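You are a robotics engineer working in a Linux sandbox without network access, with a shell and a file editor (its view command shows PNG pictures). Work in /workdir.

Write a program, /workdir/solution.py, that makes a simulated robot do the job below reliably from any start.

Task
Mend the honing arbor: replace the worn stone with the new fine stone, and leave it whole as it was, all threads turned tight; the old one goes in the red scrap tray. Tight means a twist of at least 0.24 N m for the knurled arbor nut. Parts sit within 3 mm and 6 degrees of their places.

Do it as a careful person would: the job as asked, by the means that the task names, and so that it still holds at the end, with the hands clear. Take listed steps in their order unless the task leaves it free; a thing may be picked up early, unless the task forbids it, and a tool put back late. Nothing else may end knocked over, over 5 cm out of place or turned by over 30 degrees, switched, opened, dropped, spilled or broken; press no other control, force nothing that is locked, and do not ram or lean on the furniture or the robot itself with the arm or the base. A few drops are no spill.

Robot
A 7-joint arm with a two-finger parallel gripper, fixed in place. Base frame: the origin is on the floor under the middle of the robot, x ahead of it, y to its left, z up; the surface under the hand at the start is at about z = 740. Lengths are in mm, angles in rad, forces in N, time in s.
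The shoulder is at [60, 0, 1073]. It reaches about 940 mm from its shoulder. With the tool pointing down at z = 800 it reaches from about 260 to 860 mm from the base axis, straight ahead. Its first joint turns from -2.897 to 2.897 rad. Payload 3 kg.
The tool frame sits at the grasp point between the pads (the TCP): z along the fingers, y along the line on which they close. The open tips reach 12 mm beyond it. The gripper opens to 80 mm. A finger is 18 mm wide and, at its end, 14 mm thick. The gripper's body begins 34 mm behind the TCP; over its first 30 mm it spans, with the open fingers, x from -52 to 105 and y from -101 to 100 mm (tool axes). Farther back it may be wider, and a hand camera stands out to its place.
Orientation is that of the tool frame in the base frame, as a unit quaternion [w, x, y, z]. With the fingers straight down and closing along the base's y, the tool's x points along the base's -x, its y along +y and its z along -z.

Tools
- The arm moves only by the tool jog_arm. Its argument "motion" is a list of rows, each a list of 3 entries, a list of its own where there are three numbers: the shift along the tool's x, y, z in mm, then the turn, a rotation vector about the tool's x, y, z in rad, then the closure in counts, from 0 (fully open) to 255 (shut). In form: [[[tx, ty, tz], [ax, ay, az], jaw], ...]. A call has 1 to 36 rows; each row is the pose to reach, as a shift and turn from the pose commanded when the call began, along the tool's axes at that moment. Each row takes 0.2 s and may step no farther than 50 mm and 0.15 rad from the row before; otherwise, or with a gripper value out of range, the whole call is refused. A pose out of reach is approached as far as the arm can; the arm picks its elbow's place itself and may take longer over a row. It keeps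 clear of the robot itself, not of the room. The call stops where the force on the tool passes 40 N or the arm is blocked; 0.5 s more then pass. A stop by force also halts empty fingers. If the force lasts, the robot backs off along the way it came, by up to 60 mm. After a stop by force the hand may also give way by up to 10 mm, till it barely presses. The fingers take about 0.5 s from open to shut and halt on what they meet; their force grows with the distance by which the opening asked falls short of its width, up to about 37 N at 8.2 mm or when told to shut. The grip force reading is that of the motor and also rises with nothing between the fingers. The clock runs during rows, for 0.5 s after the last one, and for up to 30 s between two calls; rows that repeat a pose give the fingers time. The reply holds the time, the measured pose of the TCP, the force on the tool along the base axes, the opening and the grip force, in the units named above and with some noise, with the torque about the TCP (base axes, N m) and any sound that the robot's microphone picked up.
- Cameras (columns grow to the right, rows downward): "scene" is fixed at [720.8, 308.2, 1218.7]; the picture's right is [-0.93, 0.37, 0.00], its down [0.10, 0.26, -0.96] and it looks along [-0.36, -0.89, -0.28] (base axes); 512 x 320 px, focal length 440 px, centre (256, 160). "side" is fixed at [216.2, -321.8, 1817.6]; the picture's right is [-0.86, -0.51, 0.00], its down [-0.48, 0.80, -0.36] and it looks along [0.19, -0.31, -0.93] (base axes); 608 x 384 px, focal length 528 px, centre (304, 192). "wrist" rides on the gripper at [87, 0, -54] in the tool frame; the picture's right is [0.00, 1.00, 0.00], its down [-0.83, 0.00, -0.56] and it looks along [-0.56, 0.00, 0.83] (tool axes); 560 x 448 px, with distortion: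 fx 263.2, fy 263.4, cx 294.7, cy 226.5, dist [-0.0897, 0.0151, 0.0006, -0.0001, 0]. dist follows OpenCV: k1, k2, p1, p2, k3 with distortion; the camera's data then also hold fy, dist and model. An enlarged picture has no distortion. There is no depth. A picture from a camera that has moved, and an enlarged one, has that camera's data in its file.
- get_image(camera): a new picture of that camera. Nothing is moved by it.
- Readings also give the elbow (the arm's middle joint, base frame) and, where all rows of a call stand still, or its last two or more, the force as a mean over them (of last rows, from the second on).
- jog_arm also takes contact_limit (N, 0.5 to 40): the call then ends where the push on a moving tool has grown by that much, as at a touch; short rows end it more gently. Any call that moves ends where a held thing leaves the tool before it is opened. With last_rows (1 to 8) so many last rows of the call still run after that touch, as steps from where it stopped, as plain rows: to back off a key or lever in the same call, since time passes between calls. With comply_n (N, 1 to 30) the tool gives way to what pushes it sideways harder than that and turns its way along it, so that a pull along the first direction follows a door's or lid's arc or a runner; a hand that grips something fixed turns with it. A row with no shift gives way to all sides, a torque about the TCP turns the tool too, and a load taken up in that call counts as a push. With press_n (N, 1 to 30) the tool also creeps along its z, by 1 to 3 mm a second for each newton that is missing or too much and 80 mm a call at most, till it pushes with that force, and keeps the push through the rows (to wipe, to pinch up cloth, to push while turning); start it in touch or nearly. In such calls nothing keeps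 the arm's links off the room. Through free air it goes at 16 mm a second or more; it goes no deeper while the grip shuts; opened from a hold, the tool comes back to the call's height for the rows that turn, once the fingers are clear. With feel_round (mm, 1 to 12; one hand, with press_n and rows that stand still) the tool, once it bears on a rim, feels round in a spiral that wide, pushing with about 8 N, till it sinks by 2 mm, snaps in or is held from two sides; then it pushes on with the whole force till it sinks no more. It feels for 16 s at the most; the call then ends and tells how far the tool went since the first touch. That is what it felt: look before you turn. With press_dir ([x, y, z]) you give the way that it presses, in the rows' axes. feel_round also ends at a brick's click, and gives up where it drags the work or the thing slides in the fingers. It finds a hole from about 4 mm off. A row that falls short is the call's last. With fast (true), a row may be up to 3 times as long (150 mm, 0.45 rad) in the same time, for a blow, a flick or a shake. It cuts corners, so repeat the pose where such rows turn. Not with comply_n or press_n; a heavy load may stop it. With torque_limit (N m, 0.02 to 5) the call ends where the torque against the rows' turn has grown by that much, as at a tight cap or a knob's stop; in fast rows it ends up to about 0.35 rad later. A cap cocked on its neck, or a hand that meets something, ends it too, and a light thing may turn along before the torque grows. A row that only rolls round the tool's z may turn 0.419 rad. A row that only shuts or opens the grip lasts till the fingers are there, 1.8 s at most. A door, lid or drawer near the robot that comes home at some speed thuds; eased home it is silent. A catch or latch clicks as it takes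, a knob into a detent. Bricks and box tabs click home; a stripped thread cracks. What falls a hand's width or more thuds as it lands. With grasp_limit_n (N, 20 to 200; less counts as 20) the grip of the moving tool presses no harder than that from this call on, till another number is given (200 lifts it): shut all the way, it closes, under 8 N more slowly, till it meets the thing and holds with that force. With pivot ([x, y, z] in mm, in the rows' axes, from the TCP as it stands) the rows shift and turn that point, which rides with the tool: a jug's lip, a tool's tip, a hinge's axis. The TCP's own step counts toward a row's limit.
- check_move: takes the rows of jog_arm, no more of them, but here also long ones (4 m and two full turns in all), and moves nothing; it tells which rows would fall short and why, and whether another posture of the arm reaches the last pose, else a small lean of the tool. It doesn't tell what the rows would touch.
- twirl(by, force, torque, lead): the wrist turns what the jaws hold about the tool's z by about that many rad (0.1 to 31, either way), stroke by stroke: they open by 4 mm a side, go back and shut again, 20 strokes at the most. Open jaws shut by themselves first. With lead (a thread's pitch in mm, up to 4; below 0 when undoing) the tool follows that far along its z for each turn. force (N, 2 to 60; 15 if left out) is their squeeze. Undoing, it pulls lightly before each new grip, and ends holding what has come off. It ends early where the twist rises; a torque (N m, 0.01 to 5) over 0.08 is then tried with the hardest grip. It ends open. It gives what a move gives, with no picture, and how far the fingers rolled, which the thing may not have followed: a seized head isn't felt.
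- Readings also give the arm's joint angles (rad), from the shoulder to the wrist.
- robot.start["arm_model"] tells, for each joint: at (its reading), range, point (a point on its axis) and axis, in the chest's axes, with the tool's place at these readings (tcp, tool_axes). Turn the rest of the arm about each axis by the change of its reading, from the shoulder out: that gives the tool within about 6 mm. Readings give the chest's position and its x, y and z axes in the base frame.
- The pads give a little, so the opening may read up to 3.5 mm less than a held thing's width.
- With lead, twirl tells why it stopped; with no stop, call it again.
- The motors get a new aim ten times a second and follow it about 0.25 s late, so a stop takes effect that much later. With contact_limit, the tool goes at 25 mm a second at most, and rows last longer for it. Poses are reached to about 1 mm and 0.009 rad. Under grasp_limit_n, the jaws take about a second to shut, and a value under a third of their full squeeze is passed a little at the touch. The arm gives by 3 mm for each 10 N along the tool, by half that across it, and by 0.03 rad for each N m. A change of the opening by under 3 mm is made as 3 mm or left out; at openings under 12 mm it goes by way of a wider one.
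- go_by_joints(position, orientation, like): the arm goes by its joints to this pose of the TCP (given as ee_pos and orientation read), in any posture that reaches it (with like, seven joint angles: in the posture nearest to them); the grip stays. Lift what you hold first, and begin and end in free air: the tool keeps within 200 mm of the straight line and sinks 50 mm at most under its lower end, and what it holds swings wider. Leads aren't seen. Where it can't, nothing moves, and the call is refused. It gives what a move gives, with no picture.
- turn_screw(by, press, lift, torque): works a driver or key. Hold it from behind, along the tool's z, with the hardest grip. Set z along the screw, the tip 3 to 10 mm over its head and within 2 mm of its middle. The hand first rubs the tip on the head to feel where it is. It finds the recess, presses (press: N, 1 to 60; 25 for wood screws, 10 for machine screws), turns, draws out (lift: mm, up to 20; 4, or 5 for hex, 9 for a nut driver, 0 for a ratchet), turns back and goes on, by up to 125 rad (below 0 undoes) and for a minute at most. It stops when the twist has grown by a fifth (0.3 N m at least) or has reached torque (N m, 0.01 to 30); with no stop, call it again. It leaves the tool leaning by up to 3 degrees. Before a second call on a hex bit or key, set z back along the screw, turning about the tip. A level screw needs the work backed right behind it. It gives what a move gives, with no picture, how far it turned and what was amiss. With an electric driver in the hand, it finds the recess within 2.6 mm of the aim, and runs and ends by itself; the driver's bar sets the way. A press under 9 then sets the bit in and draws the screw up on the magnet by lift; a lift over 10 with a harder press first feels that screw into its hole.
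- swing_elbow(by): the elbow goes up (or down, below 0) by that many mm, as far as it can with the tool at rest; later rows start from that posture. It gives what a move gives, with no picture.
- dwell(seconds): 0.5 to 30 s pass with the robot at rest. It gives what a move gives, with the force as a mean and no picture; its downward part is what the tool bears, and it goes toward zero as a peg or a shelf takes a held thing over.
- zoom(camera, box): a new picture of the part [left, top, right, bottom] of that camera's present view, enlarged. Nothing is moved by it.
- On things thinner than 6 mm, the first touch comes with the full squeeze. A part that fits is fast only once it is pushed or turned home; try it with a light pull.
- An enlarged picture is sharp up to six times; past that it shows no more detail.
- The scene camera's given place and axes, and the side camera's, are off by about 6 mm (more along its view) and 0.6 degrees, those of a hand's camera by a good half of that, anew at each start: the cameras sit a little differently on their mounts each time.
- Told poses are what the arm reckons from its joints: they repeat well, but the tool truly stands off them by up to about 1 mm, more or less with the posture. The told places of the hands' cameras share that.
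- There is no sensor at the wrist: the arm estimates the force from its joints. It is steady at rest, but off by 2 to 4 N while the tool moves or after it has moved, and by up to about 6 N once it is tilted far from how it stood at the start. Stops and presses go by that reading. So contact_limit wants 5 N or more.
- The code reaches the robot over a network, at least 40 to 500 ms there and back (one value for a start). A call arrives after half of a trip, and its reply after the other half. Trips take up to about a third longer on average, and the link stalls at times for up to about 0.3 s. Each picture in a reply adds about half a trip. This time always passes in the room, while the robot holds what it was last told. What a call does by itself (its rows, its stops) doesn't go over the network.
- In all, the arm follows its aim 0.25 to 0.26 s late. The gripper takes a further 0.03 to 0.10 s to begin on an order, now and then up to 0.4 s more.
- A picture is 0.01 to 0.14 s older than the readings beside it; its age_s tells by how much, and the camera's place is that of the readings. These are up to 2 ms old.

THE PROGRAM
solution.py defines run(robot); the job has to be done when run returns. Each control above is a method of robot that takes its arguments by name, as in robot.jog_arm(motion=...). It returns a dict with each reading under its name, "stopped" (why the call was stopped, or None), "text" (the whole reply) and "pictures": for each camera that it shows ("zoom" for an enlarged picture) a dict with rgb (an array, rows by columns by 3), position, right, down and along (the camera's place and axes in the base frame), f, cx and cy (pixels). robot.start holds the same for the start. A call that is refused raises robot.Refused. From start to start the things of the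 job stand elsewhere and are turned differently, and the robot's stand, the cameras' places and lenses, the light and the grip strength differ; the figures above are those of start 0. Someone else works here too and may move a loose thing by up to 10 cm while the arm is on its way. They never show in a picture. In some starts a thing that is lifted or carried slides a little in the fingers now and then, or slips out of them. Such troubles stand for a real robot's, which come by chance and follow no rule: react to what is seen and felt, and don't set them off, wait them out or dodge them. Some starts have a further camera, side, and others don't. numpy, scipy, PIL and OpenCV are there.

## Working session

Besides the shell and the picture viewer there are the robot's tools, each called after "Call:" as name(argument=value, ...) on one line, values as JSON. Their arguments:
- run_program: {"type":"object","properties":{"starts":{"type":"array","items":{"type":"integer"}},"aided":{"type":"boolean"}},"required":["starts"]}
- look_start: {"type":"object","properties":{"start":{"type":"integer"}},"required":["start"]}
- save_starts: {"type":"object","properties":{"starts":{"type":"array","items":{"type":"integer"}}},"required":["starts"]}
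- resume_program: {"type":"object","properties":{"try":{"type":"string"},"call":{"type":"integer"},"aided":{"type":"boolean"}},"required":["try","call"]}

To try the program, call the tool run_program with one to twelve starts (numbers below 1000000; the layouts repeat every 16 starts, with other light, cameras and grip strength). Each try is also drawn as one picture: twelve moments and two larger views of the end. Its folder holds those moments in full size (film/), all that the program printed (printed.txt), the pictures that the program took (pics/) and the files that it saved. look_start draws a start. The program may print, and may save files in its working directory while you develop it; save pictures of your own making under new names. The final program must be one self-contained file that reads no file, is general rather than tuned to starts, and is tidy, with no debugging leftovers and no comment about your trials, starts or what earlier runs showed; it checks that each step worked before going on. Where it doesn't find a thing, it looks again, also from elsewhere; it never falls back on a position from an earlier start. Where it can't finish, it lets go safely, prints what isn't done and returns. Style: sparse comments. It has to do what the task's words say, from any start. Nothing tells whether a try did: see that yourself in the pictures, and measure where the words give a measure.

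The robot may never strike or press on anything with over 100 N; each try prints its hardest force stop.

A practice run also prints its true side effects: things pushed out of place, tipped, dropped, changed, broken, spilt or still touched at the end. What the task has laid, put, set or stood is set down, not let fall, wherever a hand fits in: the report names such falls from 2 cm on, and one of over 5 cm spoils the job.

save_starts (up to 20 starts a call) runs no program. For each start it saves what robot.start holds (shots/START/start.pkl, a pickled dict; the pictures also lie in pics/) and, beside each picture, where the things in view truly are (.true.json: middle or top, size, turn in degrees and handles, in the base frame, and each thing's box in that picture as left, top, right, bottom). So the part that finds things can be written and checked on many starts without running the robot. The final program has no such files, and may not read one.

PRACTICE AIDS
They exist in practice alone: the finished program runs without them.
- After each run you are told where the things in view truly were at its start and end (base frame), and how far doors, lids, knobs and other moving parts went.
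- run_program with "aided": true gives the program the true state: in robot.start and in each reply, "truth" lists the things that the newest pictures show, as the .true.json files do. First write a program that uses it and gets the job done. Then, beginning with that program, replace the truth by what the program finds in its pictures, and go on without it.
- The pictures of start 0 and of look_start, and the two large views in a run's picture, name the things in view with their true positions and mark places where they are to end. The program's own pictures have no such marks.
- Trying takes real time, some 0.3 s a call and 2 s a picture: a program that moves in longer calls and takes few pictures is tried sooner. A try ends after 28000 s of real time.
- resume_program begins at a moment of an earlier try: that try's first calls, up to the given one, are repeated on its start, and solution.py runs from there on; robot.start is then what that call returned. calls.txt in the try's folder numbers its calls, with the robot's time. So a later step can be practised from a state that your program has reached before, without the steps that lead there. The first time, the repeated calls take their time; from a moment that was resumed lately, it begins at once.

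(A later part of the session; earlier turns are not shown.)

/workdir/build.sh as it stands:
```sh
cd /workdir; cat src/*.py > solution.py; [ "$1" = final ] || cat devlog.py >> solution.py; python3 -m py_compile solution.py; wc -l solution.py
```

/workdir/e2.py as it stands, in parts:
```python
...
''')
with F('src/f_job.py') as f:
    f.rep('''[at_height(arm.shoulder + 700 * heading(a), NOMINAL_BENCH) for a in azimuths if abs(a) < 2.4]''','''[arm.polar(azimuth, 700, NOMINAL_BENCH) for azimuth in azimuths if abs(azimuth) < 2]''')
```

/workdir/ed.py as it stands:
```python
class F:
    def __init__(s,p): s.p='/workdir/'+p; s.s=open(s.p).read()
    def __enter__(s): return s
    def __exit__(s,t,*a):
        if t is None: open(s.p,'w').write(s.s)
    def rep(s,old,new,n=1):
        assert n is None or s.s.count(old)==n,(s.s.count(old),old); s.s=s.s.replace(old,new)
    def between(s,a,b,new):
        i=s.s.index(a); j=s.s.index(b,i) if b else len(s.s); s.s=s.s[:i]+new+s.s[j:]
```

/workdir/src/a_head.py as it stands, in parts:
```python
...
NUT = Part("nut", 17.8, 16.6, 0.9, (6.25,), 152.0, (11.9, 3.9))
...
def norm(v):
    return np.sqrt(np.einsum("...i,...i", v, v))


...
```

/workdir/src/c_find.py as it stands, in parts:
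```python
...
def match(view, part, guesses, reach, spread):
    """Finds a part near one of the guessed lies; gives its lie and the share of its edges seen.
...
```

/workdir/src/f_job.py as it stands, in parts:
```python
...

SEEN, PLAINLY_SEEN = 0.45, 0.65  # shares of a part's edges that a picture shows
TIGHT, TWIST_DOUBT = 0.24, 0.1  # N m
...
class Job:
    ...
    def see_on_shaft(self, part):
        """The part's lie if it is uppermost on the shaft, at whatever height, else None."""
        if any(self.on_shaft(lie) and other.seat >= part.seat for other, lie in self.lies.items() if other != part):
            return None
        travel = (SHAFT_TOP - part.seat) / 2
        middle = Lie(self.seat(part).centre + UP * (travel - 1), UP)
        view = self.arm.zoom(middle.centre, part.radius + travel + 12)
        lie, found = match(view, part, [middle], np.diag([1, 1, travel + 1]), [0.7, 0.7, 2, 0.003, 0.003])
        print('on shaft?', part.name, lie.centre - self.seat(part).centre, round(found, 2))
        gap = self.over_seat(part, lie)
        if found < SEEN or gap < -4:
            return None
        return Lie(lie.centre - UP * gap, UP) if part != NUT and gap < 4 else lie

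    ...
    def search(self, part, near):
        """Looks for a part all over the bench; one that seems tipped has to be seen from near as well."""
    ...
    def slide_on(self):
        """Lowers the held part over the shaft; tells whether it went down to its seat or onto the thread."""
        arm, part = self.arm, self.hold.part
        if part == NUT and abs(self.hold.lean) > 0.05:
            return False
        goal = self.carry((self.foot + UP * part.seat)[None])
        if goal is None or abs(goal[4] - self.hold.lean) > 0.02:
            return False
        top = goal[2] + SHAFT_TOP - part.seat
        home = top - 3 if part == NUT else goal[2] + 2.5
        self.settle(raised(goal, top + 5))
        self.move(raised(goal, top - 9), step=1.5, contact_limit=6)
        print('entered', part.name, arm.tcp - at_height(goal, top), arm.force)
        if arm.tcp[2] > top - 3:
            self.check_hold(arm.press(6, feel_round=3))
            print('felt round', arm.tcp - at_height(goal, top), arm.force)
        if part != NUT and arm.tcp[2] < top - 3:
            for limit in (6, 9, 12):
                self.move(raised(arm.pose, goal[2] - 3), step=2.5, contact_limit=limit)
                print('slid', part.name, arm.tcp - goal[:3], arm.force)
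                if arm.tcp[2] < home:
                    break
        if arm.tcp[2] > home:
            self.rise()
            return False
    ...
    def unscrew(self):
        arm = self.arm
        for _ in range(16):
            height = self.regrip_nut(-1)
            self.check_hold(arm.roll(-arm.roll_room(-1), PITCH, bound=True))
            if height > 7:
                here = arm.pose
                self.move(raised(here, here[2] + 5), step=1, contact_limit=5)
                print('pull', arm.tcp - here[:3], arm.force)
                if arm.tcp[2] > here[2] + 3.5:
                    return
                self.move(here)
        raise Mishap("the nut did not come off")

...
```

Call:
run_program(starts=[28,30,31,32,33,34,35,36,37,38,39,40], aided=true)

```text
start 28: the program ran to its end; ended at 1129 s after 751 calls; force stops 0; side effects: none; picture: runs/041_start28/film.png
truly, at the start (base frame, mm): wheel flange middle [700.0, -100.0, 805.0], turned -90.0 degrees; coarse stone middle [700.0, -100.0, 820.0], turned -90.0 degrees; brass spacer ring middle [700.0, -100.0, 837.0], turned -90.0 degrees; fine stone middle [805.0, -236.0, 750.0], turned 126.0 degrees; wheel flange middle [700.0, -100.0, 869.0], turned -90.0 degrees; clamping sleeve middle [700.0, -100.0, 883.0], turned -90.0 degrees; knurled arbor nut middle [700.0, -100.0, 900.0], turned -90.0 degrees; worn stone middle [700.0, -100.0, 854.0], turned -90.0 degrees; red scrap tray inside top [775.0, 105.0, 744.0], turned -90.0 degrees
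truly, at the end (base frame, mm): wheel flange middle [700.0, -100.0, 805.0], turned -92.0 degrees; coarse stone middle [700.0, -100.0, 820.0], turned -92.0 degrees; brass spacer ring middle [700.0, -100.0, 837.0], turned -92.0 degrees; fine stone middle [700.0, -100.0, 854.0], turned 132.0 degrees; wheel flange middle [700.0, -100.0, 869.0], turned -91.0 degrees; clamping sleeve middle [700.0, -100.0, 883.0], turned -95.0 degrees; knurled arbor nut middle [700.0, -100.0, 900.0], turned -110.0 degrees; worn stone middle [775.0, 104.0, 754.0], turned -171.0 degrees; red scrap tray inside top [775.0, 105.0, 744.0], turned -90.0 degrees; scrap tray middle [775.0, 105.0, 755.0], turned -90.0 degrees; leaflet middle [1026.0, -158.0, 873.0], turned -104.0 degrees
[204] Trying again, since the worn stone slipped out of the fingers.
[251] Trying again, since the worn stone slipped out of the fingers.
[531] Trying again, since the nut did not go into its place.
[746] The twist 0.7 14 0.51
[751] Done.

start 30: the program ran to its end; ended at 754 s after 418 calls; force stops 0; side effects: none; picture: runs/041_start30/film.png
truly, at the start (base frame, mm): wheel flange middle [636.0, 424.0, 805.0], turned -45.0 degrees; coarse stone middle [636.0, 424.0, 820.0], turned -45.0 degrees; brass spacer ring middle [636.0, 424.0, 837.0], turned -45.0 degrees; fine stone middle [823.0, 451.0, 750.0], turned 117.0 degrees; wheel flange middle [636.0, 424.0, 869.0], turned -45.0 degrees; clamping sleeve middle [636.0, 424.0, 883.0], turned -45.0 degrees; knurled arbor nut middle [636.0, 424.0, 900.0], turned -45.0 degrees; worn stone middle [636.0, 424.0, 854.0], turned -45.0 degrees; red scrap tray inside top [544.0, 622.0, 744.0], turned -45.0 degrees
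truly, at the end (base frame, mm): wheel flange middle [637.0, 424.0, 805.0], turned -48.0 degrees; coarse stone middle [637.0, 424.0, 820.0], turned -48.0 degrees; brass spacer ring middle [637.0, 424.0, 837.0], turned -49.0 degrees; fine stone middle [637.0, 425.0, 854.0], turned 152.0 degrees; wheel flange middle [636.0, 424.0, 869.0], turned -51.0 degrees; clamping sleeve middle [637.0, 424.0, 883.0], turned 128.0 degrees; knurled arbor nut middle [636.0, 424.0, 900.0], turned 36.0 degrees; worn stone middle [545.0, 618.0, 754.0], turned 163.0 degrees; red scrap tray inside top [544.0, 622.0, 744.0], turned -45.0 degrees; scrap tray middle [544.0, 622.0, 755.0], turned -45.0 degrees; leaflet middle [897.0, 677.0, 873.0], turned -37.0 degrees
[413] The twist 0.52 30 0.33
[418] Done.

start 31: the program ran to its end; ended at 790 s after 450 calls; force stops 0; side effects: none; picture: runs/041_start31/film.png
truly, at the start (base frame, mm): wheel flange middle [750.0, -100.0, 805.0], turned -90.0 degrees; coarse stone middle [750.0, -100.0, 820.0], turned -90.0 degrees; brass spacer ring middle [750.0, -100.0, 837.0], turned -90.0 degrees; fine stone middle [845.0, -152.0, 750.0], turned -60.0 degrees; wheel flange middle [750.0, -100.0, 869.0], turned -90.0 degrees; clamping sleeve middle [750.0, -100.0, 883.0], turned -90.0 degrees; knurled arbor nut middle [750.0, -100.0, 900.0], turned -90.0 degrees; worn stone middle [750.0, -100.0, 854.0], turned -90.0 degrees; red scrap tray inside top [825.0, 105.0, 744.0], turned -90.0 degrees
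truly, at the end (base frame, mm): wheel flange middle [750.0, -100.0, 805.0], turned -93.0 degrees; coarse stone middle [750.0, -100.0, 820.0], turned -93.0 degrees; brass spacer ring middle [750.0, -100.0, 837.0], turned -94.0 degrees; fine stone middle [750.0, -100.0, 854.0], turned -137.0 degrees; wheel flange middle [750.0, -100.0, 869.0], turned -96.0 degrees; clamping sleeve middle [750.0, -100.0, 883.0], turned -58.0 degrees; knurled arbor nut middle [750.0, -100.0, 900.0], turned -40.0 degrees; worn stone middle [827.0, 103.0, 754.0], turned -149.0 degrees; red scrap tray inside top [825.0, 105.0, 744.0], turned -90.0 degrees; scrap tray middle [825.0, 105.0, 755.0], turned -90.0 degrees; leaflet middle [1065.0, -112.0, 873.0], turned -100.0 degrees
[445] The twist 0.52 29 0.44
[450] Done.

start 32: the program ran to its end; ended at 776 s after 429 calls; force stops 0; side effects: none; picture: runs/041_start32/film.png
truly, at the start (base frame, mm): wheel flange middle [354.0, -636.0, 805.0], turned -135.0 degrees; coarse stone middle [354.0, -636.0, 820.0], turned -135.0 degrees; brass spacer ring middle [354.0, -636.0, 837.0], turned -135.0 degrees; fine stone middle [459.0, -704.0, 750.0], turned 122.0 degrees; wheel flange middle [354.0, -636.0, 869.0], turned -135.0 degrees; clamping sleeve middle [354.0, -636.0, 883.0], turned -135.0 degrees; knurled arbor nut middle [354.0, -636.0, 900.0], turned -135.0 degrees; worn stone middle [354.0, -636.0, 854.0], turned -135.0 degrees; red scrap tray inside top [552.0, -544.0, 744.0], turned -135.0 degrees
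truly, at the end (base frame, mm): wheel flange middle [354.0, -636.0, 805.0], turned -137.0 degrees; coarse stone middle [354.0, -636.0, 820.0], turned -137.0 degrees; brass spacer ring middle [354.0, -636.0, 837.0], turned -138.0 degrees; fine stone middle [354.0, -637.0, 854.0], turned 114.0 degrees; wheel flange middle [354.0, -637.0, 869.0], turned -155.0 degrees; clamping sleeve middle [353.0, -637.0, 883.0], turned -138.0 degrees; knurled arbor nut middle [354.0, -636.0, 900.0], turned -29.0 degrees; worn stone middle [553.0, -544.0, 754.0], turned 18.0 degrees; red scrap tray inside top [552.0, -544.0, 744.0], turned -135.0 degrees; leaflet middle [588.0, -827.0, 873.0], turned -127.0 degrees; scrap tray middle [552.0, -544.0, 755.0], turned -135.0 degrees
[424] The twist 0.46 34 0.45
[429] Done.

start 33: the program ran to its end; ended at 741 s after 424 calls; force stops 0; side effects: none; picture: runs/041_start33/film.png
truly, at the start (base frame, mm): wheel flange middle [636.0, 424.0, 805.0], turned -45.0 degrees; coarse stone middle [636.0, 424.0, 820.0], turned -45.0 degrees; brass spacer ring middle [636.0, 424.0, 837.0], turned -45.0 degrees; fine stone middle [781.0, 376.0, 750.0], turned -109.0 degrees; wheel flange middle [636.0, 424.0, 869.0], turned -45.0 degrees; clamping sleeve middle [636.0, 424.0, 883.0], turned -45.0 degrees; knurled arbor nut middle [636.0, 424.0, 900.0], turned -45.0 degrees; worn stone middle [636.0, 424.0, 854.0], turned -45.0 degrees; red scrap tray inside top [544.0, 622.0, 744.0], turned -45.0 degrees
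truly, at the end (base frame, mm): wheel flange middle [636.0, 424.0, 805.0], turned -47.0 degrees; coarse stone middle [636.0, 424.0, 820.0], turned -47.0 degrees; brass spacer ring middle [636.0, 424.0, 837.0], turned -48.0 degrees; fine stone middle [637.0, 424.0, 854.0], turned -104.0 degrees; wheel flange middle [637.0, 424.0, 869.0], turned 11.0 degrees; clamping sleeve middle [636.0, 424.0, 883.0], turned -51.0 degrees; knurled arbor nut middle [636.0, 424.0, 900.0], turned 39.0 degrees; worn stone middle [545.0, 624.0, 754.0], turned -104.0 degrees; red scrap tray inside top [544.0, 622.0, 744.0], turned -45.0 degrees; scrap tray middle [544.0, 622.0, 755.0], turned -45.0 degrees; leaflet middle [819.0, 734.0, 873.0], turned -37.0 degrees
[419] The twist 0.49 40 0.44
[424] Done.

start 34: the program ran to its end; ended at 712 s after 419 calls; force stops 0; side effects: none; picture: runs/041_start34/film.png
truly, at the start (base frame, mm): wheel flange middle [495.0, 566.0, 805.0], turned -45.0 degrees; coarse stone middle [495.0, 566.0, 820.0], turned -45.0 degrees; brass spacer ring middle [495.0, 566.0, 837.0], turned -45.0 degrees; fine stone middle [594.0, 648.0, 750.0], turned 111.0 degrees; wheel flange middle [495.0, 566.0, 869.0], turned -45.0 degrees; clamping sleeve middle [495.0, 566.0, 883.0], turned -45.0 degrees; knurled arbor nut middle [495.0, 566.0, 900.0], turned -45.0 degrees; worn stone middle [495.0, 566.0, 854.0], turned -45.0 degrees; red scrap tray inside top [403.0, 764.0, 744.0], turned -45.0 degrees
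truly, at the end (base frame, mm): coarse stone middle [495.0, 566.0, 820.0], turned -47.0 degrees; brass spacer ring middle [495.0, 566.0, 837.0], turned -48.0 degrees; fine stone middle [495.0, 566.0, 854.0], turned 112.0 degrees; wheel flange middle [495.0, 566.0, 869.0], turned -50.0 degrees; clamping sleeve middle [495.0, 566.0, 883.0], turned -51.0 degrees; knurled arbor nut middle [495.0, 566.0, 900.0], turned 76.0 degrees; worn stone middle [404.0, 765.0, 754.0], turned 118.0 degrees; red scrap tray inside top [403.0, 764.0, 744.0], turned -45.0 degrees; scrap tray middle [403.0, 764.0, 755.0], turned -45.0 degrees; leaflet middle [782.0, 754.0, 873.0], turned -34.0 degrees
[414] The twist 0.46 30 0.41
[419] Done.

start 35: the program ran to its end; ended at 658 s after 421 calls; force stops 0; side effects: none; picture: runs/041_start35/film.png
truly, at the start (base frame, mm): wheel flange middle [636.0, 424.0, 805.0], turned -45.0 degrees; coarse stone middle [636.0, 424.0, 820.0], turned -45.0 degrees; brass spacer ring middle [636.0, 424.0, 837.0], turned -45.0 degrees; fine stone middle [504.0, 436.0, 750.0], turned -127.0 degrees; wheel flange middle [636.0, 424.0, 869.0], turned -45.0 degrees; clamping sleeve middle [636.0, 424.0, 883.0], turned -45.0 degrees; knurled arbor nut middle [636.0, 424.0, 900.0], turned -45.0 degrees; worn stone middle [636.0, 424.0, 854.0], turned -45.0 degrees; red scrap tray inside top [544.0, 622.0, 744.0], turned -45.0 degrees
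truly, at the end (base frame, mm): wheel flange middle [637.0, 424.0, 805.0], turned -47.0 degrees; coarse stone middle [637.0, 424.0, 820.0], turned -47.0 degrees; brass spacer ring middle [637.0, 424.0, 837.0], turned -47.0 degrees; fine stone middle [636.0, 424.0, 854.0], turned 27.0 degrees; wheel flange middle [637.0, 424.0, 869.0], turned -138.0 degrees; clamping sleeve middle [636.0, 424.0, 883.0], turned -65.0 degrees; knurled arbor nut middle [636.0, 424.0, 900.0], turned 20.0 degrees; worn stone middle [545.0, 621.0, 754.0], turned 90.0 degrees; red scrap tray inside top [544.0, 622.0, 744.0], turned -45.0 degrees; scrap tray middle [544.0, 622.0, 755.0], turned -45.0 degrees; leaflet middle [788.0, 760.0, 873.0], turned -58.0 degrees
[416] The twist 0.54 13 0.57
[421] Done.

start 36: the program ran to its end; ended at 618 s after 403 calls; force stops 0; side effects: none; picture: runs/041_start36/film.png
truly, at the start (base frame, mm): wheel flange middle [636.0, 495.0, 805.0], turned -45.0 degrees; coarse stone middle [636.0, 495.0, 820.0], turned -45.0 degrees; brass spacer ring middle [636.0, 495.0, 837.0], turned -45.0 degrees; fine stone middle [716.0, 373.0, 750.0], turned 100.0 degrees; wheel flange middle [636.0, 495.0, 869.0], turned -45.0 degrees; clamping sleeve middle [636.0, 495.0, 883.0], turned -45.0 degrees; knurled arbor nut middle [636.0, 495.0, 900.0], turned -45.0 degrees; worn stone middle [636.0, 495.0, 854.0], turned -45.0 degrees; red scrap tray inside top [544.0, 693.0, 744.0], turned -45.0 degrees
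truly, at the end (base frame, mm): wheel flange middle [637.0, 495.0, 805.0], turned -47.0 degrees; coarse stone middle [637.0, 495.0, 820.0], turned -47.0 degrees; brass spacer ring middle [637.0, 495.0, 837.0], turned -47.0 degrees; fine stone middle [637.0, 495.0, 854.0], turned 107.0 degrees; wheel flange middle [636.0, 495.0, 869.0], turned -109.0 degrees; clamping sleeve middle [636.0, 495.0, 883.0], turned -7.0 degrees; knurled arbor nut middle [636.0, 495.0, 900.0], turned 99.0 degrees; worn stone middle [536.0, 685.0, 754.0], turned 0.0 degrees; red scrap tray inside top [544.0, 693.0, 744.0], turned -45.0 degrees; scrap tray middle [544.0, 693.0, 755.0], turned -45.0 degrees; leaflet middle [795.0, 788.0, 873.0], turned -32.0 degrees
[398] The twist 0.47 25 0.34
[403] Done.

start 37: the program ran to its end; ended at 675 s after 424 calls; force stops 0; side effects: none; picture: runs/041_start37/film.png
truly, at the start (base frame, mm): coarse stone middle [200.0, 700.0, 820.0], turned 0.0 degrees; fine stone middle [336.0, 643.0, 750.0], turned -33.0 degrees; wheel flange middle [200.0, 700.0, 869.0], turned 0.0 degrees; clamping sleeve middle [200.0, 700.0, 883.0], turned 0.0 degrees; knurled arbor nut middle [200.0, 700.0, 900.0], turned 0.0 degrees; worn stone middle [200.0, 700.0, 854.0], turned 0.0 degrees; red scrap tray inside top [-5.0, 775.0, 744.0], turned 0.0 degrees
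truly, at the end (base frame, mm): coarse stone middle [200.0, 700.0, 820.0], turned -2.0 degrees; fine stone middle [200.0, 700.0, 854.0], turned -53.0 degrees; wheel flange middle [200.0, 700.0, 869.0], turned -64.0 degrees; clamping sleeve middle [200.0, 700.0, 883.0], turned -6.0 degrees; knurled arbor nut middle [200.0, 700.0, 900.0], turned 119.0 degrees; worn stone middle [-4.0, 778.0, 754.0], turned -149.0 degrees; red scrap tray inside top [-5.0, 775.0, 744.0], turned 0.0 degrees; scrap tray middle [-5.0, 775.0, 755.0], turned 0.0 degrees; leaflet middle [273.0, 1008.0, 873.0], turned 0.0 degrees
[419] The twist 0.47 37 0.53
[424] Done.

start 38: the program ran to its end; ended at 572 s after 396 calls; force stops 0; side effects: none; picture: runs/041_start38/film.png
truly, at the start (base frame, mm): wheel flange middle [495.0, 566.0, 805.0], turned -45.0 degrees; coarse stone middle [495.0, 566.0, 820.0], turned -45.0 degrees; brass spacer ring middle [495.0, 566.0, 837.0], turned -45.0 degrees; fine stone middle [495.0, 420.0, 750.0], turned 148.0 degrees; wheel flange middle [495.0, 566.0, 869.0], turned -45.0 degrees; clamping sleeve middle [495.0, 566.0, 883.0], turned -45.0 degrees; knurled arbor nut middle [495.0, 566.0, 900.0], turned -45.0 degrees; worn stone middle [495.0, 566.0, 854.0], turned -45.0 degrees; red scrap tray inside top [403.0, 764.0, 744.0], turned -45.0 degrees
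truly, at the end (base frame, mm): wheel flange middle [495.0, 566.0, 805.0], turned -46.0 degrees; coarse stone middle [495.0, 566.0, 820.0], turned -46.0 degrees; brass spacer ring middle [495.0, 566.0, 837.0], turned -47.0 degrees; fine stone middle [495.0, 566.0, 854.0], turned 154.0 degrees; wheel flange middle [495.0, 566.0, 869.0], turned -48.0 degrees; clamping sleeve middle [495.0, 566.0, 883.0], turned -34.0 degrees; knurled arbor nut middle [495.0, 566.0, 900.0], turned 77.0 degrees; worn stone middle [395.0, 758.0, 754.0], turned -46.0 degrees; red scrap tray inside top [403.0, 764.0, 744.0], turned -45.0 degrees; scrap tray middle [403.0, 764.0, 755.0], turned -45.0 degrees; leaflet middle [715.0, 788.0, 873.0], turned -56.0 degrees
[391] The twist 0.57 14 -0.2
[396] Done.

start 39: the program ran to its end; ended at 659 s after 466 calls; force stops 0; side effects: none; picture: runs/041_start39/film.png
truly, at the start (base frame, mm): wheel flange middle [750.0, -100.0, 805.0], turned -90.0 degrees; coarse stone middle [750.0, -100.0, 820.0], turned -90.0 degrees; brass spacer ring middle [750.0, -100.0, 837.0], turned -90.0 degrees; fine stone middle [652.0, -98.0, 750.0], turned -88.0 degrees; wheel flange middle [750.0, -100.0, 869.0], turned -90.0 degrees; clamping sleeve middle [750.0, -100.0, 883.0], turned -90.0 degrees; knurled arbor nut middle [750.0, -100.0, 900.0], turned -90.0 degrees; worn stone middle [750.0, -100.0, 854.0], turned -90.0 degrees; red scrap tray inside top [825.0, 105.0, 744.0], turned -90.0 degrees
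truly, at the end (base frame, mm): wheel flange middle [750.0, -100.0, 805.0], turned -92.0 degrees; coarse stone middle [750.0, -100.0, 820.0], turned -92.0 degrees; brass spacer ring middle [750.0, -100.0, 837.0], turned -93.0 degrees; fine stone middle [750.0, -100.0, 854.0], turned -90.0 degrees; wheel flange middle [750.0, -100.0, 869.0], turned -95.0 degrees; clamping sleeve middle [750.0, -100.0, 883.0], turned -99.0 degrees; knurled arbor nut middle [750.0, -100.0, 900.0], turned -111.0 degrees; worn stone middle [826.0, 105.0, 754.0], turned 60.0 degrees; red scrap tray inside top [825.0, 105.0, 744.0], turned -90.0 degrees; scrap tray middle [825.0, 105.0, 755.0], turned -90.0 degrees; leaflet middle [1119.0, -149.0, 873.0], turned -99.0 degrees
[209] Trying again, since the worn stone slipped out of the fingers.
[461] The twist 0.55 34 0.61
[466] Done.

start 40: the program ran to its end; ended at 864 s after 491 calls; force stops 0; side effects: none; picture: runs/041_start40/film.png
truly, at the start (base frame, mm): wheel flange middle [200.0, 700.0, 805.0], turned 0.0 degrees; coarse stone middle [200.0, 700.0, 820.0], turned 0.0 degrees; brass spacer ring middle [200.0, 700.0, 837.0], turned 0.0 degrees; fine stone middle [264.0, 544.0, 750.0], turned -118.0 degrees; wheel flange middle [200.0, 700.0, 869.0], turned 0.0 degrees; clamping sleeve middle [200.0, 700.0, 883.0], turned 0.0 degrees; knurled arbor nut middle [200.0, 700.0, 900.0], turned 0.0 degrees; worn stone middle [200.0, 700.0, 854.0], turned 0.0 degrees; red scrap tray inside top [-5.0, 775.0, 744.0], turned 0.0 degrees
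truly, at the end (base frame, mm): wheel flange middle [200.0, 700.0, 805.0], turned -2.0 degrees; coarse stone middle [200.0, 700.0, 820.0], turned -2.0 degrees; brass spacer ring middle [200.0, 700.0, 837.0], turned -3.0 degrees; fine stone middle [200.0, 700.0, 854.0], turned 43.0 degrees; wheel flange middle [200.0, 700.0, 869.0], turned 40.0 degrees; clamping sleeve middle [200.0, 700.0, 883.0], turned -5.0 degrees; knurled arbor nut middle [200.0, 700.0, 900.0], turned 55.0 degrees; worn stone middle [-5.0, 777.0, 754.0], turned -164.0 degrees; red scrap tray inside top [-5.0, 775.0, 744.0], turned 0.0 degrees; scrap tray middle [-5.0, 775.0, 755.0], turned 0.0 degrees; leaflet middle [259.0, 1009.0, 873.0], turned -10.0 degrees
[485] The twist 0.49 36 0.51
[490] Done.
```

```bash
cd /workdir; awk '/deliver nut/{f=1} f' runs/041_start28/notes.txt | cut -c1-170 | head -120
```

```text
[373|582] deliver nut [0.]
[373|582] grasp nut [-240.02    0.      0.  ] [-21. -20. -19.] 1 468
[376|587] loose? nut [599.33  48.14 747.74]  0.76 True
[379|592] gripped nut 34.9 [ 0.17 -0.44 -0.41]
[382|595] hold nut [2.19 0.02 3.64] moved [ 1.72  0.02 -1.02] -0.4 0.8
[382|595] carry (array([ 699.56, -100.71,  890.85]), array([-240.  ,   -0.56]), array([-19., -18., -17.]), 1)
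[385|599] hold nut [ 2.01 -0.    3.76] moved [-0.18 -0.    0.12] 0.0 0.85
[390|606] entered nut [0.23 0.76 1.58] [ 0.2 -2.  -0.5]
[391|611] STOP stopped in row 4: it sank and bears again, or is held from two sides; the commanded pose is now the measured one
[392|612] felt round [-0.17  1.76 -2.62] [ 0.1 -1.8 -0.3]
[393|614] carry (array([599.56,  49.29, 738.85]), array([-225.  ,   -0.47]), array([-21., -20., -19.]), 1)
[396|617] hold nut [ 0.93 -0.04  4.51] moved [-1.08 -0.04  0.75] 0.1 0.76
[400|624] set down nut [-0.16  0.09  0.74]
[404|628] loose? nut [600.05  48.79 747.73]  0.76 True
[404|628] grasp nut [-225.02    0.      0.  ] [-21. -20. -19.] 1 463
[406|631] loose? nut [600.04  48.79 747.71]  0.77 True
[409|636] gripped nut 34.9 [-0.34 -0.09 -0.28]
[412|640] hold nut [ 0.68 -0.02  4.45] moved [ 0.86 -0.02 -0.34] 0.2 0.77
[412|640] carry (array([ 699.56, -100.71,  890.85]), array([-225.  ,   -0.15]), array([-19., -18., -17.]), 1)
[415|644] hold nut [1.79 0.01 3.86] moved [ 1.11  0.01 -0.59] -0.7 0.84
[420|650] entered nut [0.02 0.92 0.97] [-1.8  1.2  0.8]
[421|655] STOP stopped in row 4: it sank and bears again, or is held from two sides; the commanded pose is now the measured one
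[422|656] felt round [-0.18  1.82 -2.33] [-0.3 -1.   0.5]
[423|658] carry (array([599.56,  49.29, 738.85]), array([-225.  ,   -0.67]), array([-21., -20., -19.]), 1)
[426|661] hold nut [ 0.57 -0.02  4.87] moved [-1.22 -0.02  1.01] 0.2 0.78
[430|668] set down nut [-0.37 -0.25  0.87]
[434|672] loose? nut [599.8   48.71 747.7 ]  0.77 True
[434|672] grasp nut [-225.02    0.      0.  ] [-21. -20. -19.] 1 464
[436|675] loose? nut [599.79  48.72 747.69]  0.77 True
[439|681] gripped nut 34.9 [-0.49 -0.32 -0.46]
[442|684] hold nut [1.68 0.02 3.52] moved [ 1.88  0.02 -1.08] -0.4 0.75
[442|684] carry (array([ 699.56, -100.71,  890.85]), array([-225.  ,   -0.22]), array([-19., -18., -17.]), 1)
[445|688] hold nut [1.62 0.01 3.58] moved [-0.06  0.01  0.06] 0.0 0.84
[450|694] entered nut [-0.51  0.82  0.83] [-1.8 -0.4  0.9]
[451|698] STOP stopped in row 4: it sank and bears again, or is held from two sides; the commanded pose is now the measured one
[452|700] felt round [-0.31  1.72 -2.77] [-0.8 -0.7 -0.4]
[453|701] carry (array([599.56,  49.29, 738.85]), array([-225.  ,   -0.11]), array([-22., -21., -20.]), 1)
[456|704] hold nut [ 0.42 -0.03  4.4 ] moved [-1.21 -0.03  0.81] 0.2 0.76
[460|712] set down nut [ 0.21 -0.02  0.95]
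[464|716] loose? nut [600.    48.84 747.76]  0.75 True
[464|716] grasp nut [-225.02    0.      0.  ] [-21. -21. -20.] 1 466
[466|719] loose? nut [600.02  48.84 747.75]  0.76 True
[469|724] gripped nut 34.9 [ 0.18  0.16 -0.72]
[472|727] hold nut [ 0.66 -0.02  4.23] moved [ 0.62 -0.02 -0.11] 0.1 0.76
[472|727] carry (array([ 699.56, -100.71,  890.85]), array([-225.  ,   -0.04]), array([-19., -18., -17.]), 1)
[475|731] hold nut [1.79 0.02 3.65] moved [ 1.13  0.02 -0.59] -0.4 0.84
[479|737] entered nut [-0.09  1.63 -2.94] [-1.2  0.9  1.6]
[480|742] STOP stopped in row 4: it sank and bears again, or is held from two sides; the commanded pose is now the measured one
[481|742] felt round [-0.09  1.63 -2.94] [-0.7 -1.6  1.2]
[482|744] carry (array([599.56,  49.29, 738.85]), array([-225. ,   -0.6]), array([-22., -21., -20.]), 1)
[485|748] hold nut [ 0.76 -0.02  4.44] moved [-1.04 -0.02  0.8 ] 0.2 0.77
[488|753] set down nut [ 0.57  0.68 11.1 ]
[489|755] carry (array([ 599.56, -250.71,  738.85]), array([-150.  ,   -0.23]), array([-20., -20., -19.]), 1)
[492|758] hold nut [ 1.68 -0.02 14.22] moved [ 0.92 -0.02  9.77] -0.3 0.82
[496|765] set down nut [ 0.53 -0.33  1.31]
[500|770] loose? nut [ 601.21 -251.17  747.53]  0.78 True
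[500|770] grasp nut [-150.01    0.      0.  ] [-22. -21. -20.] 1 446
[503|773] loose? nut [ 601.32 -251.22  747.61]  0.78 True
[506|778] gripped nut 34.9 [ 0.68  0.72 -0.79]
[509|782] hold nut [ 0.58 -0.03  4.3 ] moved [-0.18 -0.03  0.01] -0.1 0.77
[509|782] carry (array([ 699.56, -100.71,  890.85]), array([-150.  ,   -0.35]), array([-19., -18., -17.]), 1)
[512|786] hold nut [2.01 0.   3.52] moved [ 1.43  0.   -0.78] -0.7 0.86
[516|792] entered nut [-0.28  0.11  0.2 ] [-1.2 -0.9  0.3]
[517|796] STOP stopped in row 4: it sank and bears again, or is held from two sides; the commanded pose is now the measured one
[518|797] felt round [-0.68  0.81 -3.  ] [-1.3 -0.4  0.4]
[519|799] carry (array([599.56,  49.29, 738.85]), array([-150.  ,   -0.95]), array([-22., -21., -20.]), 3)
[523|804] hold nut [ 2.35 -0.01  3.48] moved [ 0.34 -0.01 -0.04] -1.3 0.82
[527|811] set down nut [ 0.33 -0.48  1.14]
[531|815] loose? nut [601.55  49.82 747.53]  0.75 True
[531|815] Trying again, since the nut did not go into its place.
[533|819] deliver nut [0.]
[533|819] grasp nut [-150.01    0.      0.  ] [-22. -21. -20.] 1 472
[536|823] loose? nut [601.51  49.83 747.58]  0.72 True
[539|828] gripped nut 34.9 [-0.11 -0.53 -0.46]
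[542|831] hold nut [ 1.23 -0.06  3.78] moved [ 1.63 -0.06 -0.84] -0.8 0.81
[542|831] carry (array([ 699.56, -100.71,  890.85]), array([-150.  ,   -0.65]), array([-19., -18., -17.]), 3)
[546|837] hold nut [1.05 0.01 3.89] moved [-0.18  0.01  0.11] 0.3 0.85
[551|844] entered nut [-0.29  0.95 -2.85] [-4.1  1.7  1.9]
[552|848] STOP stopped in row 4: it sank and bears again, or is held from two sides; the commanded pose is now the measured one
[553|849] felt round [-0.29  0.95 -2.85] [ 0.  -1.   1.3]
[554|851] carry (array([599.56,  49.29, 738.85]), array([-150.  ,   -0.69]), array([-22., -21., -20.]), 3)
[558|856] hold nut [1.37 0.   3.87] moved [ 0.32  0.   -0.02] -0.9 0.81
[562|862] set down nut [ 0.31 -0.52  1.21]
[566|867] loose? nut [601.27  49.66 747.53]  0.74 True
[566|867] grasp nut [-150.01    0.      0.  ] [-22. -21. -20.] 1 476
[569|870] loose? nut [601.35  49.68 747.53]  0.73 True
[572|876] gripped nut 34.9 [-0.45  0.12 -0.51]
[575|879] hold nut [1.26 0.01 3.55] moved [ 1.57  0.01 -1.02] -0.8 0.82
[575|879] carry (array([ 699.56, -100.71,  890.85]), array([-150.  ,   -0.63]), array([-19., -18., -17.]), 3)
[579|884] hold nut [1.21 0.01 3.55] moved [-0.04  0.01  0.01] 0.3 0.86
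[584|891] entered nut [-0.56  0.58 -2.94] [-0.9  0.4  1.5]
[585|895] STOP stopped in row 4: it sank and bears again, or is held from two sides; the commanded pose is now the measured one
[586|896] felt round [-0.56  0.58 -2.94] [-0.2 -1.9  1.5]
[587|898] carry (array([599.56,  49.29, 738.85]), array([-150. ,   -0.6]), array([-22., -21., -20.]), 3)
[591|903] hold nut [1.33 0.01 5.76] moved [0.12 0.01 2.21] -1.4 0.83
[595|909] set down nut [0.2  0.44 1.45]
[599|914] loose? nut [601.06  50.56 747.51]  0.73 True
[599|914] grasp nut [-150.01    0.      0.  ] [-22. -21. -20.] 1 476
[602|918] loose? nut [601.19  50.54 747.53]  0.73 True
[605|923] gripped nut 34.9 [-0.39 -0.04 -0.01]
[608|926] hold nut [ 1.33 -0.03  4.22] moved [ 1.67 -0.03 -0.84] -0.9 0.8
[608|926] carry (array([ 699.56, -100.71,  890.85]), array([-75.  ,  -0.78]), array([-18., -17., -16.]), 1)
[611|931] hold nut [ 1.07 -0.01  7.58] moved [-0.26 -0.01  3.35] 1.5 0.86
[616|937] entered nut [ 0.26 -0.01 -2.82] [ 0.3 -1.7  2. ]
[617|940] STOP stopped in row 4: it sank and bears again, or is held from two sides; the commanded pose is now the measured one
[618|942] felt round [ 0.26 -0.01 -2.82] [ 0.1 -1.4  1.9]
[619|943] carry (array([599.56,  49.29, 738.85]), array([-60.  ,   0.41]), array([-22., -21., -20.]), 3)
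[623|948] hold nut [ 1.26  0.02 10.15] moved [0.19 0.02 2.58] -2.0 0.88
[627|955] set down nut [ 0.01 -0.7   1.07]
[631|960] loose? nut [598.73  49.36 747.42]  0.87 True
[631|960] grasp nut [-45.   0.   0.] [-23. -21. -20.] 1 479
[634|964] loose? nut [598.79  49.53 747.52]  0.82 True
[637|969] gripped nut 35.5 [-0.19 -0.33  0.8 ]
[640|972] hold nut [0.75 0.01 5.45] moved [ 0.82  0.01 -0.44] -0.5 0.83
[640|972] carry (array([ 699.56, -100.71,  890.85]), array([-15.  ,  -0.41]), array([-20., -18., -17.]), 1)
[643|976] hold nut [0.77 0.04 5.42] moved [ 0.02  0.04 -0.03] 0.1 0.81
[648|983] entered nut [ 0.71  0.61 -3.17] [-0.9 -1.3  0.6]
[654|990] on shaft? nut [ 0.13  0.74 10.46] 0.77
[658|994] on shaft? nut [ 0.08  0.26 10.62] 0.83
[661|1002] stroke 10.62 None
```

```bash
cd /workdir && cat > t31.py <<'E'
import glob,re,numpy as np
np.set_printoptions(precision=2,suppress=True,linewidth=200)
num=lambda s:[float(x) for x in re.findall(r'-?\d+\.?\d*',s)]
rows=[];other={}
for f in sorted(glob.glob('runs/0[2-9]*/notes.txt')):
    L=open(f).read().splitlines()
    for i,l in enumerate(L):
        m=re.search(r'entered (.*?) \[(.*?)\]',l)
        if m:
            e=num(m[2]); fr=[num(re.search(r'round \[(.*?)\]',k)[1]) for k in L[i+1:i+3] if 'felt round' in k]
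            if m[1]=='nut':
                nx=[k for k in L[i+1:i+5] if 'on shaft? nut' in k]
                if '041_start28' not in f: print(f[5:17],e,fr,nx[0].split('nut')[1] if nx else '-')
            else: other.setdefault(m[1],[]).append((e[2],fr[0][2] if fr else None))
for k,v in other.items(): print(k,len(v),[x for x in v if x[0]>-7])
E
python3 t31.py
```

```text
025_start10/ [0.07, -0.45, -3.14] []  [ 0.19  0.02 10.25] 0.79
025_start12/ [0.05, 0.39, -3.74] []  [-0.02 -0.29 10.28] 0.81
025_start15/ [0.61, 0.15, -3.38] []  [ 0.2  -0.27 10.15] 0.86
025_start2/n [0.27, 0.44, -3.43] []  [ 0.25  0.02 10.25] 0.81
025_start7/n [0.34, 0.01, -3.14] []  [-0.17 -0.06 10.31] 0.82
027_start14/ [-0.08, 0.03, 0.21] [[0.02, -1.07, -3.49]]  [-0.08 -0.28 10.09] 0.82
027_start2/n [0.57, 0.05, -3.78] []  [-0.22 -0.25 10.09] 0.78
029_start17/ [-0.36, 0.02, -3.62] []  [ 0.04  0.26 10.39] 0.78
029_start17/ [0.05, 0.29, -0.52] [[0.55, 0.69, -3.62]]  [ 0.59  0.14 10.46] 0.74
029_start19/ [0.67, -0.03, -3.14] []  [ 0.17 -0.24 10.28] 0.81
029_start20/ [-0.53, -0.11, -3.43] []  [-0.09  0.12 10.21] 0.8
029_start22/ [0.41, 0.1, -3.09] []  [ 0.12 -0.01 10.47] 0.81
029_start22/ [0.25, 0.54, -3.34] []  [ 0.12  0.02 10.41] 0.8
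029_start27/ [0.21, 0.36, -2.96] [[0.21, 0.36, -3.06]]  [ 0.24  0.31 10.37] 0.78
032_start24/ [0.83, 0.25, -3.07] []  [-0.15  0.13 10.19] 0.82
032_start25/ [0.13, 0.06, -3.25] []  [ 0.12 -0.05 10.34] 0.73
032_start26/ [0.07, -0.53, -3.23] []  [-0.04  0.01 10.41] 0.82
032_start29/ [-0.25, -0.67, -3.84] []  [-0.05 -0.03  9.99] 0.82
032_start30/ [0.58, -0.04, -3.41] []  [ 0.1   0.14 10.03] 0.78
032_start31/ [0.36, -0.32, -3.51] []  [-0.11 -0.05 10.24] 0.81
041_start30/ [0.41, -0.13, -3.41] []  [-0.07  0.25 10.29] 0.83
041_start31/ [0.66, -0.27, -3.43] []  [-0.03 -0.11 10.35] 0.8
041_start32/ [-0.31, -0.11, -0.68] [[-0.81, 0.59, -3.38]]  [-0.06 -0.02 10.33] 0.85
041_start33/ [-0.73, 0.24, -3.36] []  [ 0.33  0.26 10.34] 0.77
041_start34/ [-0.21, 0.64, -3.54] []  [-0.14  0.16 10.04] 0.85
041_start35/ [-0.26, 0.17, -0.57] [[-0.36, 0.27, -3.47]]  [-0.05  0.1  10.81] 0.75
041_start36/ [0.09, -0.19, -0.46] [[-0.31, -0.69, -3.46]]  [ 0.05 -0.18 10.09] 0.77
041_start37/ [-0.23, 0.08, -0.03] [[-0.53, -0.52, -3.63]]  [-0.18 -0.38 10.31] 0.81
041_start38/ [-0.05, 0.47, -3.76] []  [ 0.01 -0.14  9.88] 0.87
041_start39/ [0.4, -0.57, -3.53] []  [-0.05 -0.21 10.49] 0.79
041_start40/ [-0.73, -0.11, -3.52] []  [ 0.13  0.34 10.33] 0.79
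fine stone 31 []
flange 30 []
sleeve 30 []
```

```bash
cd /workdir && cat > e3.py <<'E'
from ed import F
with F('src/f_job.py') as f:
    f.rep('''        home = top - 3 if part == NUT else goal[2] + 2.5
''','''        entered = top - 1.7
        home = entered if part == NUT else goal[2] + 2.5
''')
    f.rep('if arm.tcp[2] > top - 3:','if arm.tcp[2] > entered:')
    f.rep('and arm.tcp[2] < top - 3:','and arm.tcp[2] < entered:')
E
python3 e3.py; cat > stats.py <<'E'
import glob,re,sys,numpy as np
np.set_printoptions(precision=2,suppress=True,linewidth=200)
num=lambda s:[float(x) for x in re.findall(r'-?\d+\.?\d*',s)]
D={}
def add(k,v): D.setdefault(k,[]).append(v)
P='(nut|sleeve|flange|worn stone|fine stone)'
for f in sorted(glob.glob('runs/*/notes.txt')):
    if int(f[5:8])<int(sys.argv[1]): continue
    for l in open(f).read().splitlines():
        l=l.split('] ',1)[-1]; n=num(l)
        if m:=re.match(r'on shaft\? '+P,l): add('shaft found '+m[1],n[-1]); (m[1]!='nut' and n[-1]>.45) and add('shaft dz '+m[1],n[2])
        elif m:=re.match('hold '+P,l): add('hold found '+m[1],n[-1])
        elif m:=re.match(r'loose\? '+P,l): l.endswith('True') and n[-1]>.35 and add('loose '+m[1],n[-1])
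        elif m:=re.match('gripped '+P,l): add('grip '+m[1],n[0]); add('grip miss',np.linalg.norm(n[1:4]))
        elif m:=re.match('slid '+P,l): add('slid '+m[1],n[2])
        elif l.startswith('set down'): add('set down',n[2])
        elif l.startswith('pull'): add('pull '+str(n[2]>3.5),n[2])
        elif l.startswith('calibrated'): add('calib',np.median(n[-4:]))
        elif l.startswith('tray red'): add('tray red',n[0])
        elif l.startswith('The twist'): add('twist',n[0]); add('height',n[-1])
        elif l.startswith('felt ['): add('felt',num(l.replace('float64',''))[-1])
for k,v in sorted(D.items()): v=np.sort(v); print(k,len(v),v[:5],round(np.median(v),2),v[-4:])
E
python3 stats.py 25
```

```text
calib 33 [0.63 0.66 0.67 0.67 0.69] 0.73 [0.76 0.76 0.77 0.79]
felt 33 [-5.  -2.6 -1.2 -1.1 -0.7] 0.2 [  1.    1.2   1.3 184.4]
grip fine stone 55 [54.6 54.6 54.6 54.9 54.9] 55.2 [55.5 55.5 55.6 55.6]
grip flange 72 [40.6 40.6 40.8 40.8 40.8] 41.1 [41.4 41.4 41.5 41.5]
grip miss 343 [0.03 0.03 0.12 0.16 0.16] 0.64 [1.42 1.5  1.5  1.53]
grip nut 73 [34.7 34.8 34.9 34.9 34.9] 35.1 [35.5 35.6 35.6 35.6]
grip sleeve 69 [26.8 26.9 26.9 26.9 26.9] 27.2 [27.4 27.4 27.4 27.5]
grip worn stone 74 [54.7 54.9 54.9 54.9 55. ] 55.3 [55.6 55.6 55.8 55.8]
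height 32 [-0.2  -0.11  0.    0.04  0.06] 0.44 [0.64 0.71 0.76 0.82]
hold found fine stone 104 [0.61 0.62 0.63 0.63 0.64] 0.72 [0.8  0.8  0.81 0.82]
hold found flange 131 [0.69 0.71 0.72 0.73 0.73] 0.82 [0.87 0.87 0.88 0.88]
hold found nut 154 [0.75 0.75 0.75 0.76 0.76] 0.83 [0.88 0.88 0.88 0.89]
hold found sleeve 131 [0.71 0.72 0.75 0.76 0.76] 0.85 [0.92 0.92 0.92 0.92]
hold found worn stone 137 [0.54 0.58 0.62 0.63 0.63] 0.72 [0.85 0.85 0.85 0.86]
loose fine stone 165 [0.36 0.37 0.39 0.41 0.41] 0.69 [0.83 0.84 0.84 0.84]
loose flange 68 [0.62 0.64 0.67 0.68 0.68] 0.76 [0.84 0.84 0.85 0.86]
loose nut 82 [0.67 0.71 0.72 0.72 0.73] 0.82 [0.87 0.88 0.89 0.89]
loose sleeve 68 [0.48 0.65 0.65 0.68 0.7 ] 0.8 [0.86 0.86 0.87 0.88]
loose worn stone 118 [0.49 0.51 0.63 0.64 0.64] 0.78 [0.83 0.84 0.84 0.86]
pull False 52 [-0.1 -0.1  0.   0.   0. ] 0.0 [0.  0.  0.  1.4]
pull True 34 [3.8 4.  4.3 4.3 4.4] 4.7 [5.1 5.2 5.3 5.3]
set down 191 [-2.85 -1.09 -1.04 -0.94 -0.9 ] -0.23 [ 1.31  1.45  2.36 11.1 ]
shaft dz fine stone 31 [-0.56 -0.28 -0.25  0.11  0.18] 1.26 [2.28 2.47 2.59 3.31]
shaft dz flange 77 [-0.44 -0.43 -0.32 -0.27 -0.26] 0.28 [1.06 1.07 1.1  1.32]
shaft dz sleeve 72 [-1.24 -1.21 -1.16 -1.15 -1.06] -0.52 [-0.08 -0.05 -0.01  0.68]
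shaft dz worn stone 39 [0.16 0.89 0.91 0.95 0.97] 1.4 [1.88 1.88 1.89 2.18]
shaft found fine stone 35 [0.19 0.2  0.25 0.34 0.55] 0.6 [0.67 0.69 0.71 0.72]
shaft found flange 77 [0.48 0.57 0.58 0.58 0.59] 0.66 [0.72 0.73 0.75 0.75]
shaft found nut 663 [0.15 0.27 0.28 0.65 0.65] 0.8 [0.87 0.87 0.87 0.88]
shaft found sleeve 73 [0.16 0.49 0.5  0.5  0.52] 0.63 [0.7  0.72 0.72 0.73]
shaft found worn stone 40 [0.33 0.61 0.61 0.61 0.62] 0.65 [0.66 0.67 0.67 0.67]
slid fine stone 40 [-0.98 -0.86 -0.77 -0.77 -0.74] -0.33 [19.64 40.37 40.64 40.88]
slid flange 33 [-0.44 -0.3  -0.29 -0.26 -0.24] 0.01 [ 0.68  7.98 11.81 20.94]
slid sleeve 36 [-1.04 -0.84 -0.82 -0.79 -0.73] -0.55 [10.3  10.36 10.87 11.67]
tray red 32 [0.73 0.73 0.73 0.73 0.74] 0.75 [0.79 0.85 0.85 0.87]
twist 32 [0.22 0.26 0.35 0.36 0.37] 0.49 [0.57 0.65 0.7  0.77]
```

```bash
cd /workdir && cat > e4.py <<'E'
from ed import F
with F('src/f_job.py') as f:
    f.rep('''SEEN, PLAINLY_SEEN = 0.45, 0.65  # shares''','''SEEN, SEEN_ON_SHAFT, PLAINLY_SEEN = 0.45, 0.41, 0.65  # shares''')
    f.rep('if found < SEEN or gap < -4:','if found < SEEN_ON_SHAFT or gap < -4:')
    f.rep('if part != NUT and gap < 4 else lie','if part != NUT and gap < 5 else lie')
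    f.rep('here[2] + 3.5:','here[2] + 3:')
E
python3 e4.py; sh build.sh
```

```text
1649 solution.py
```

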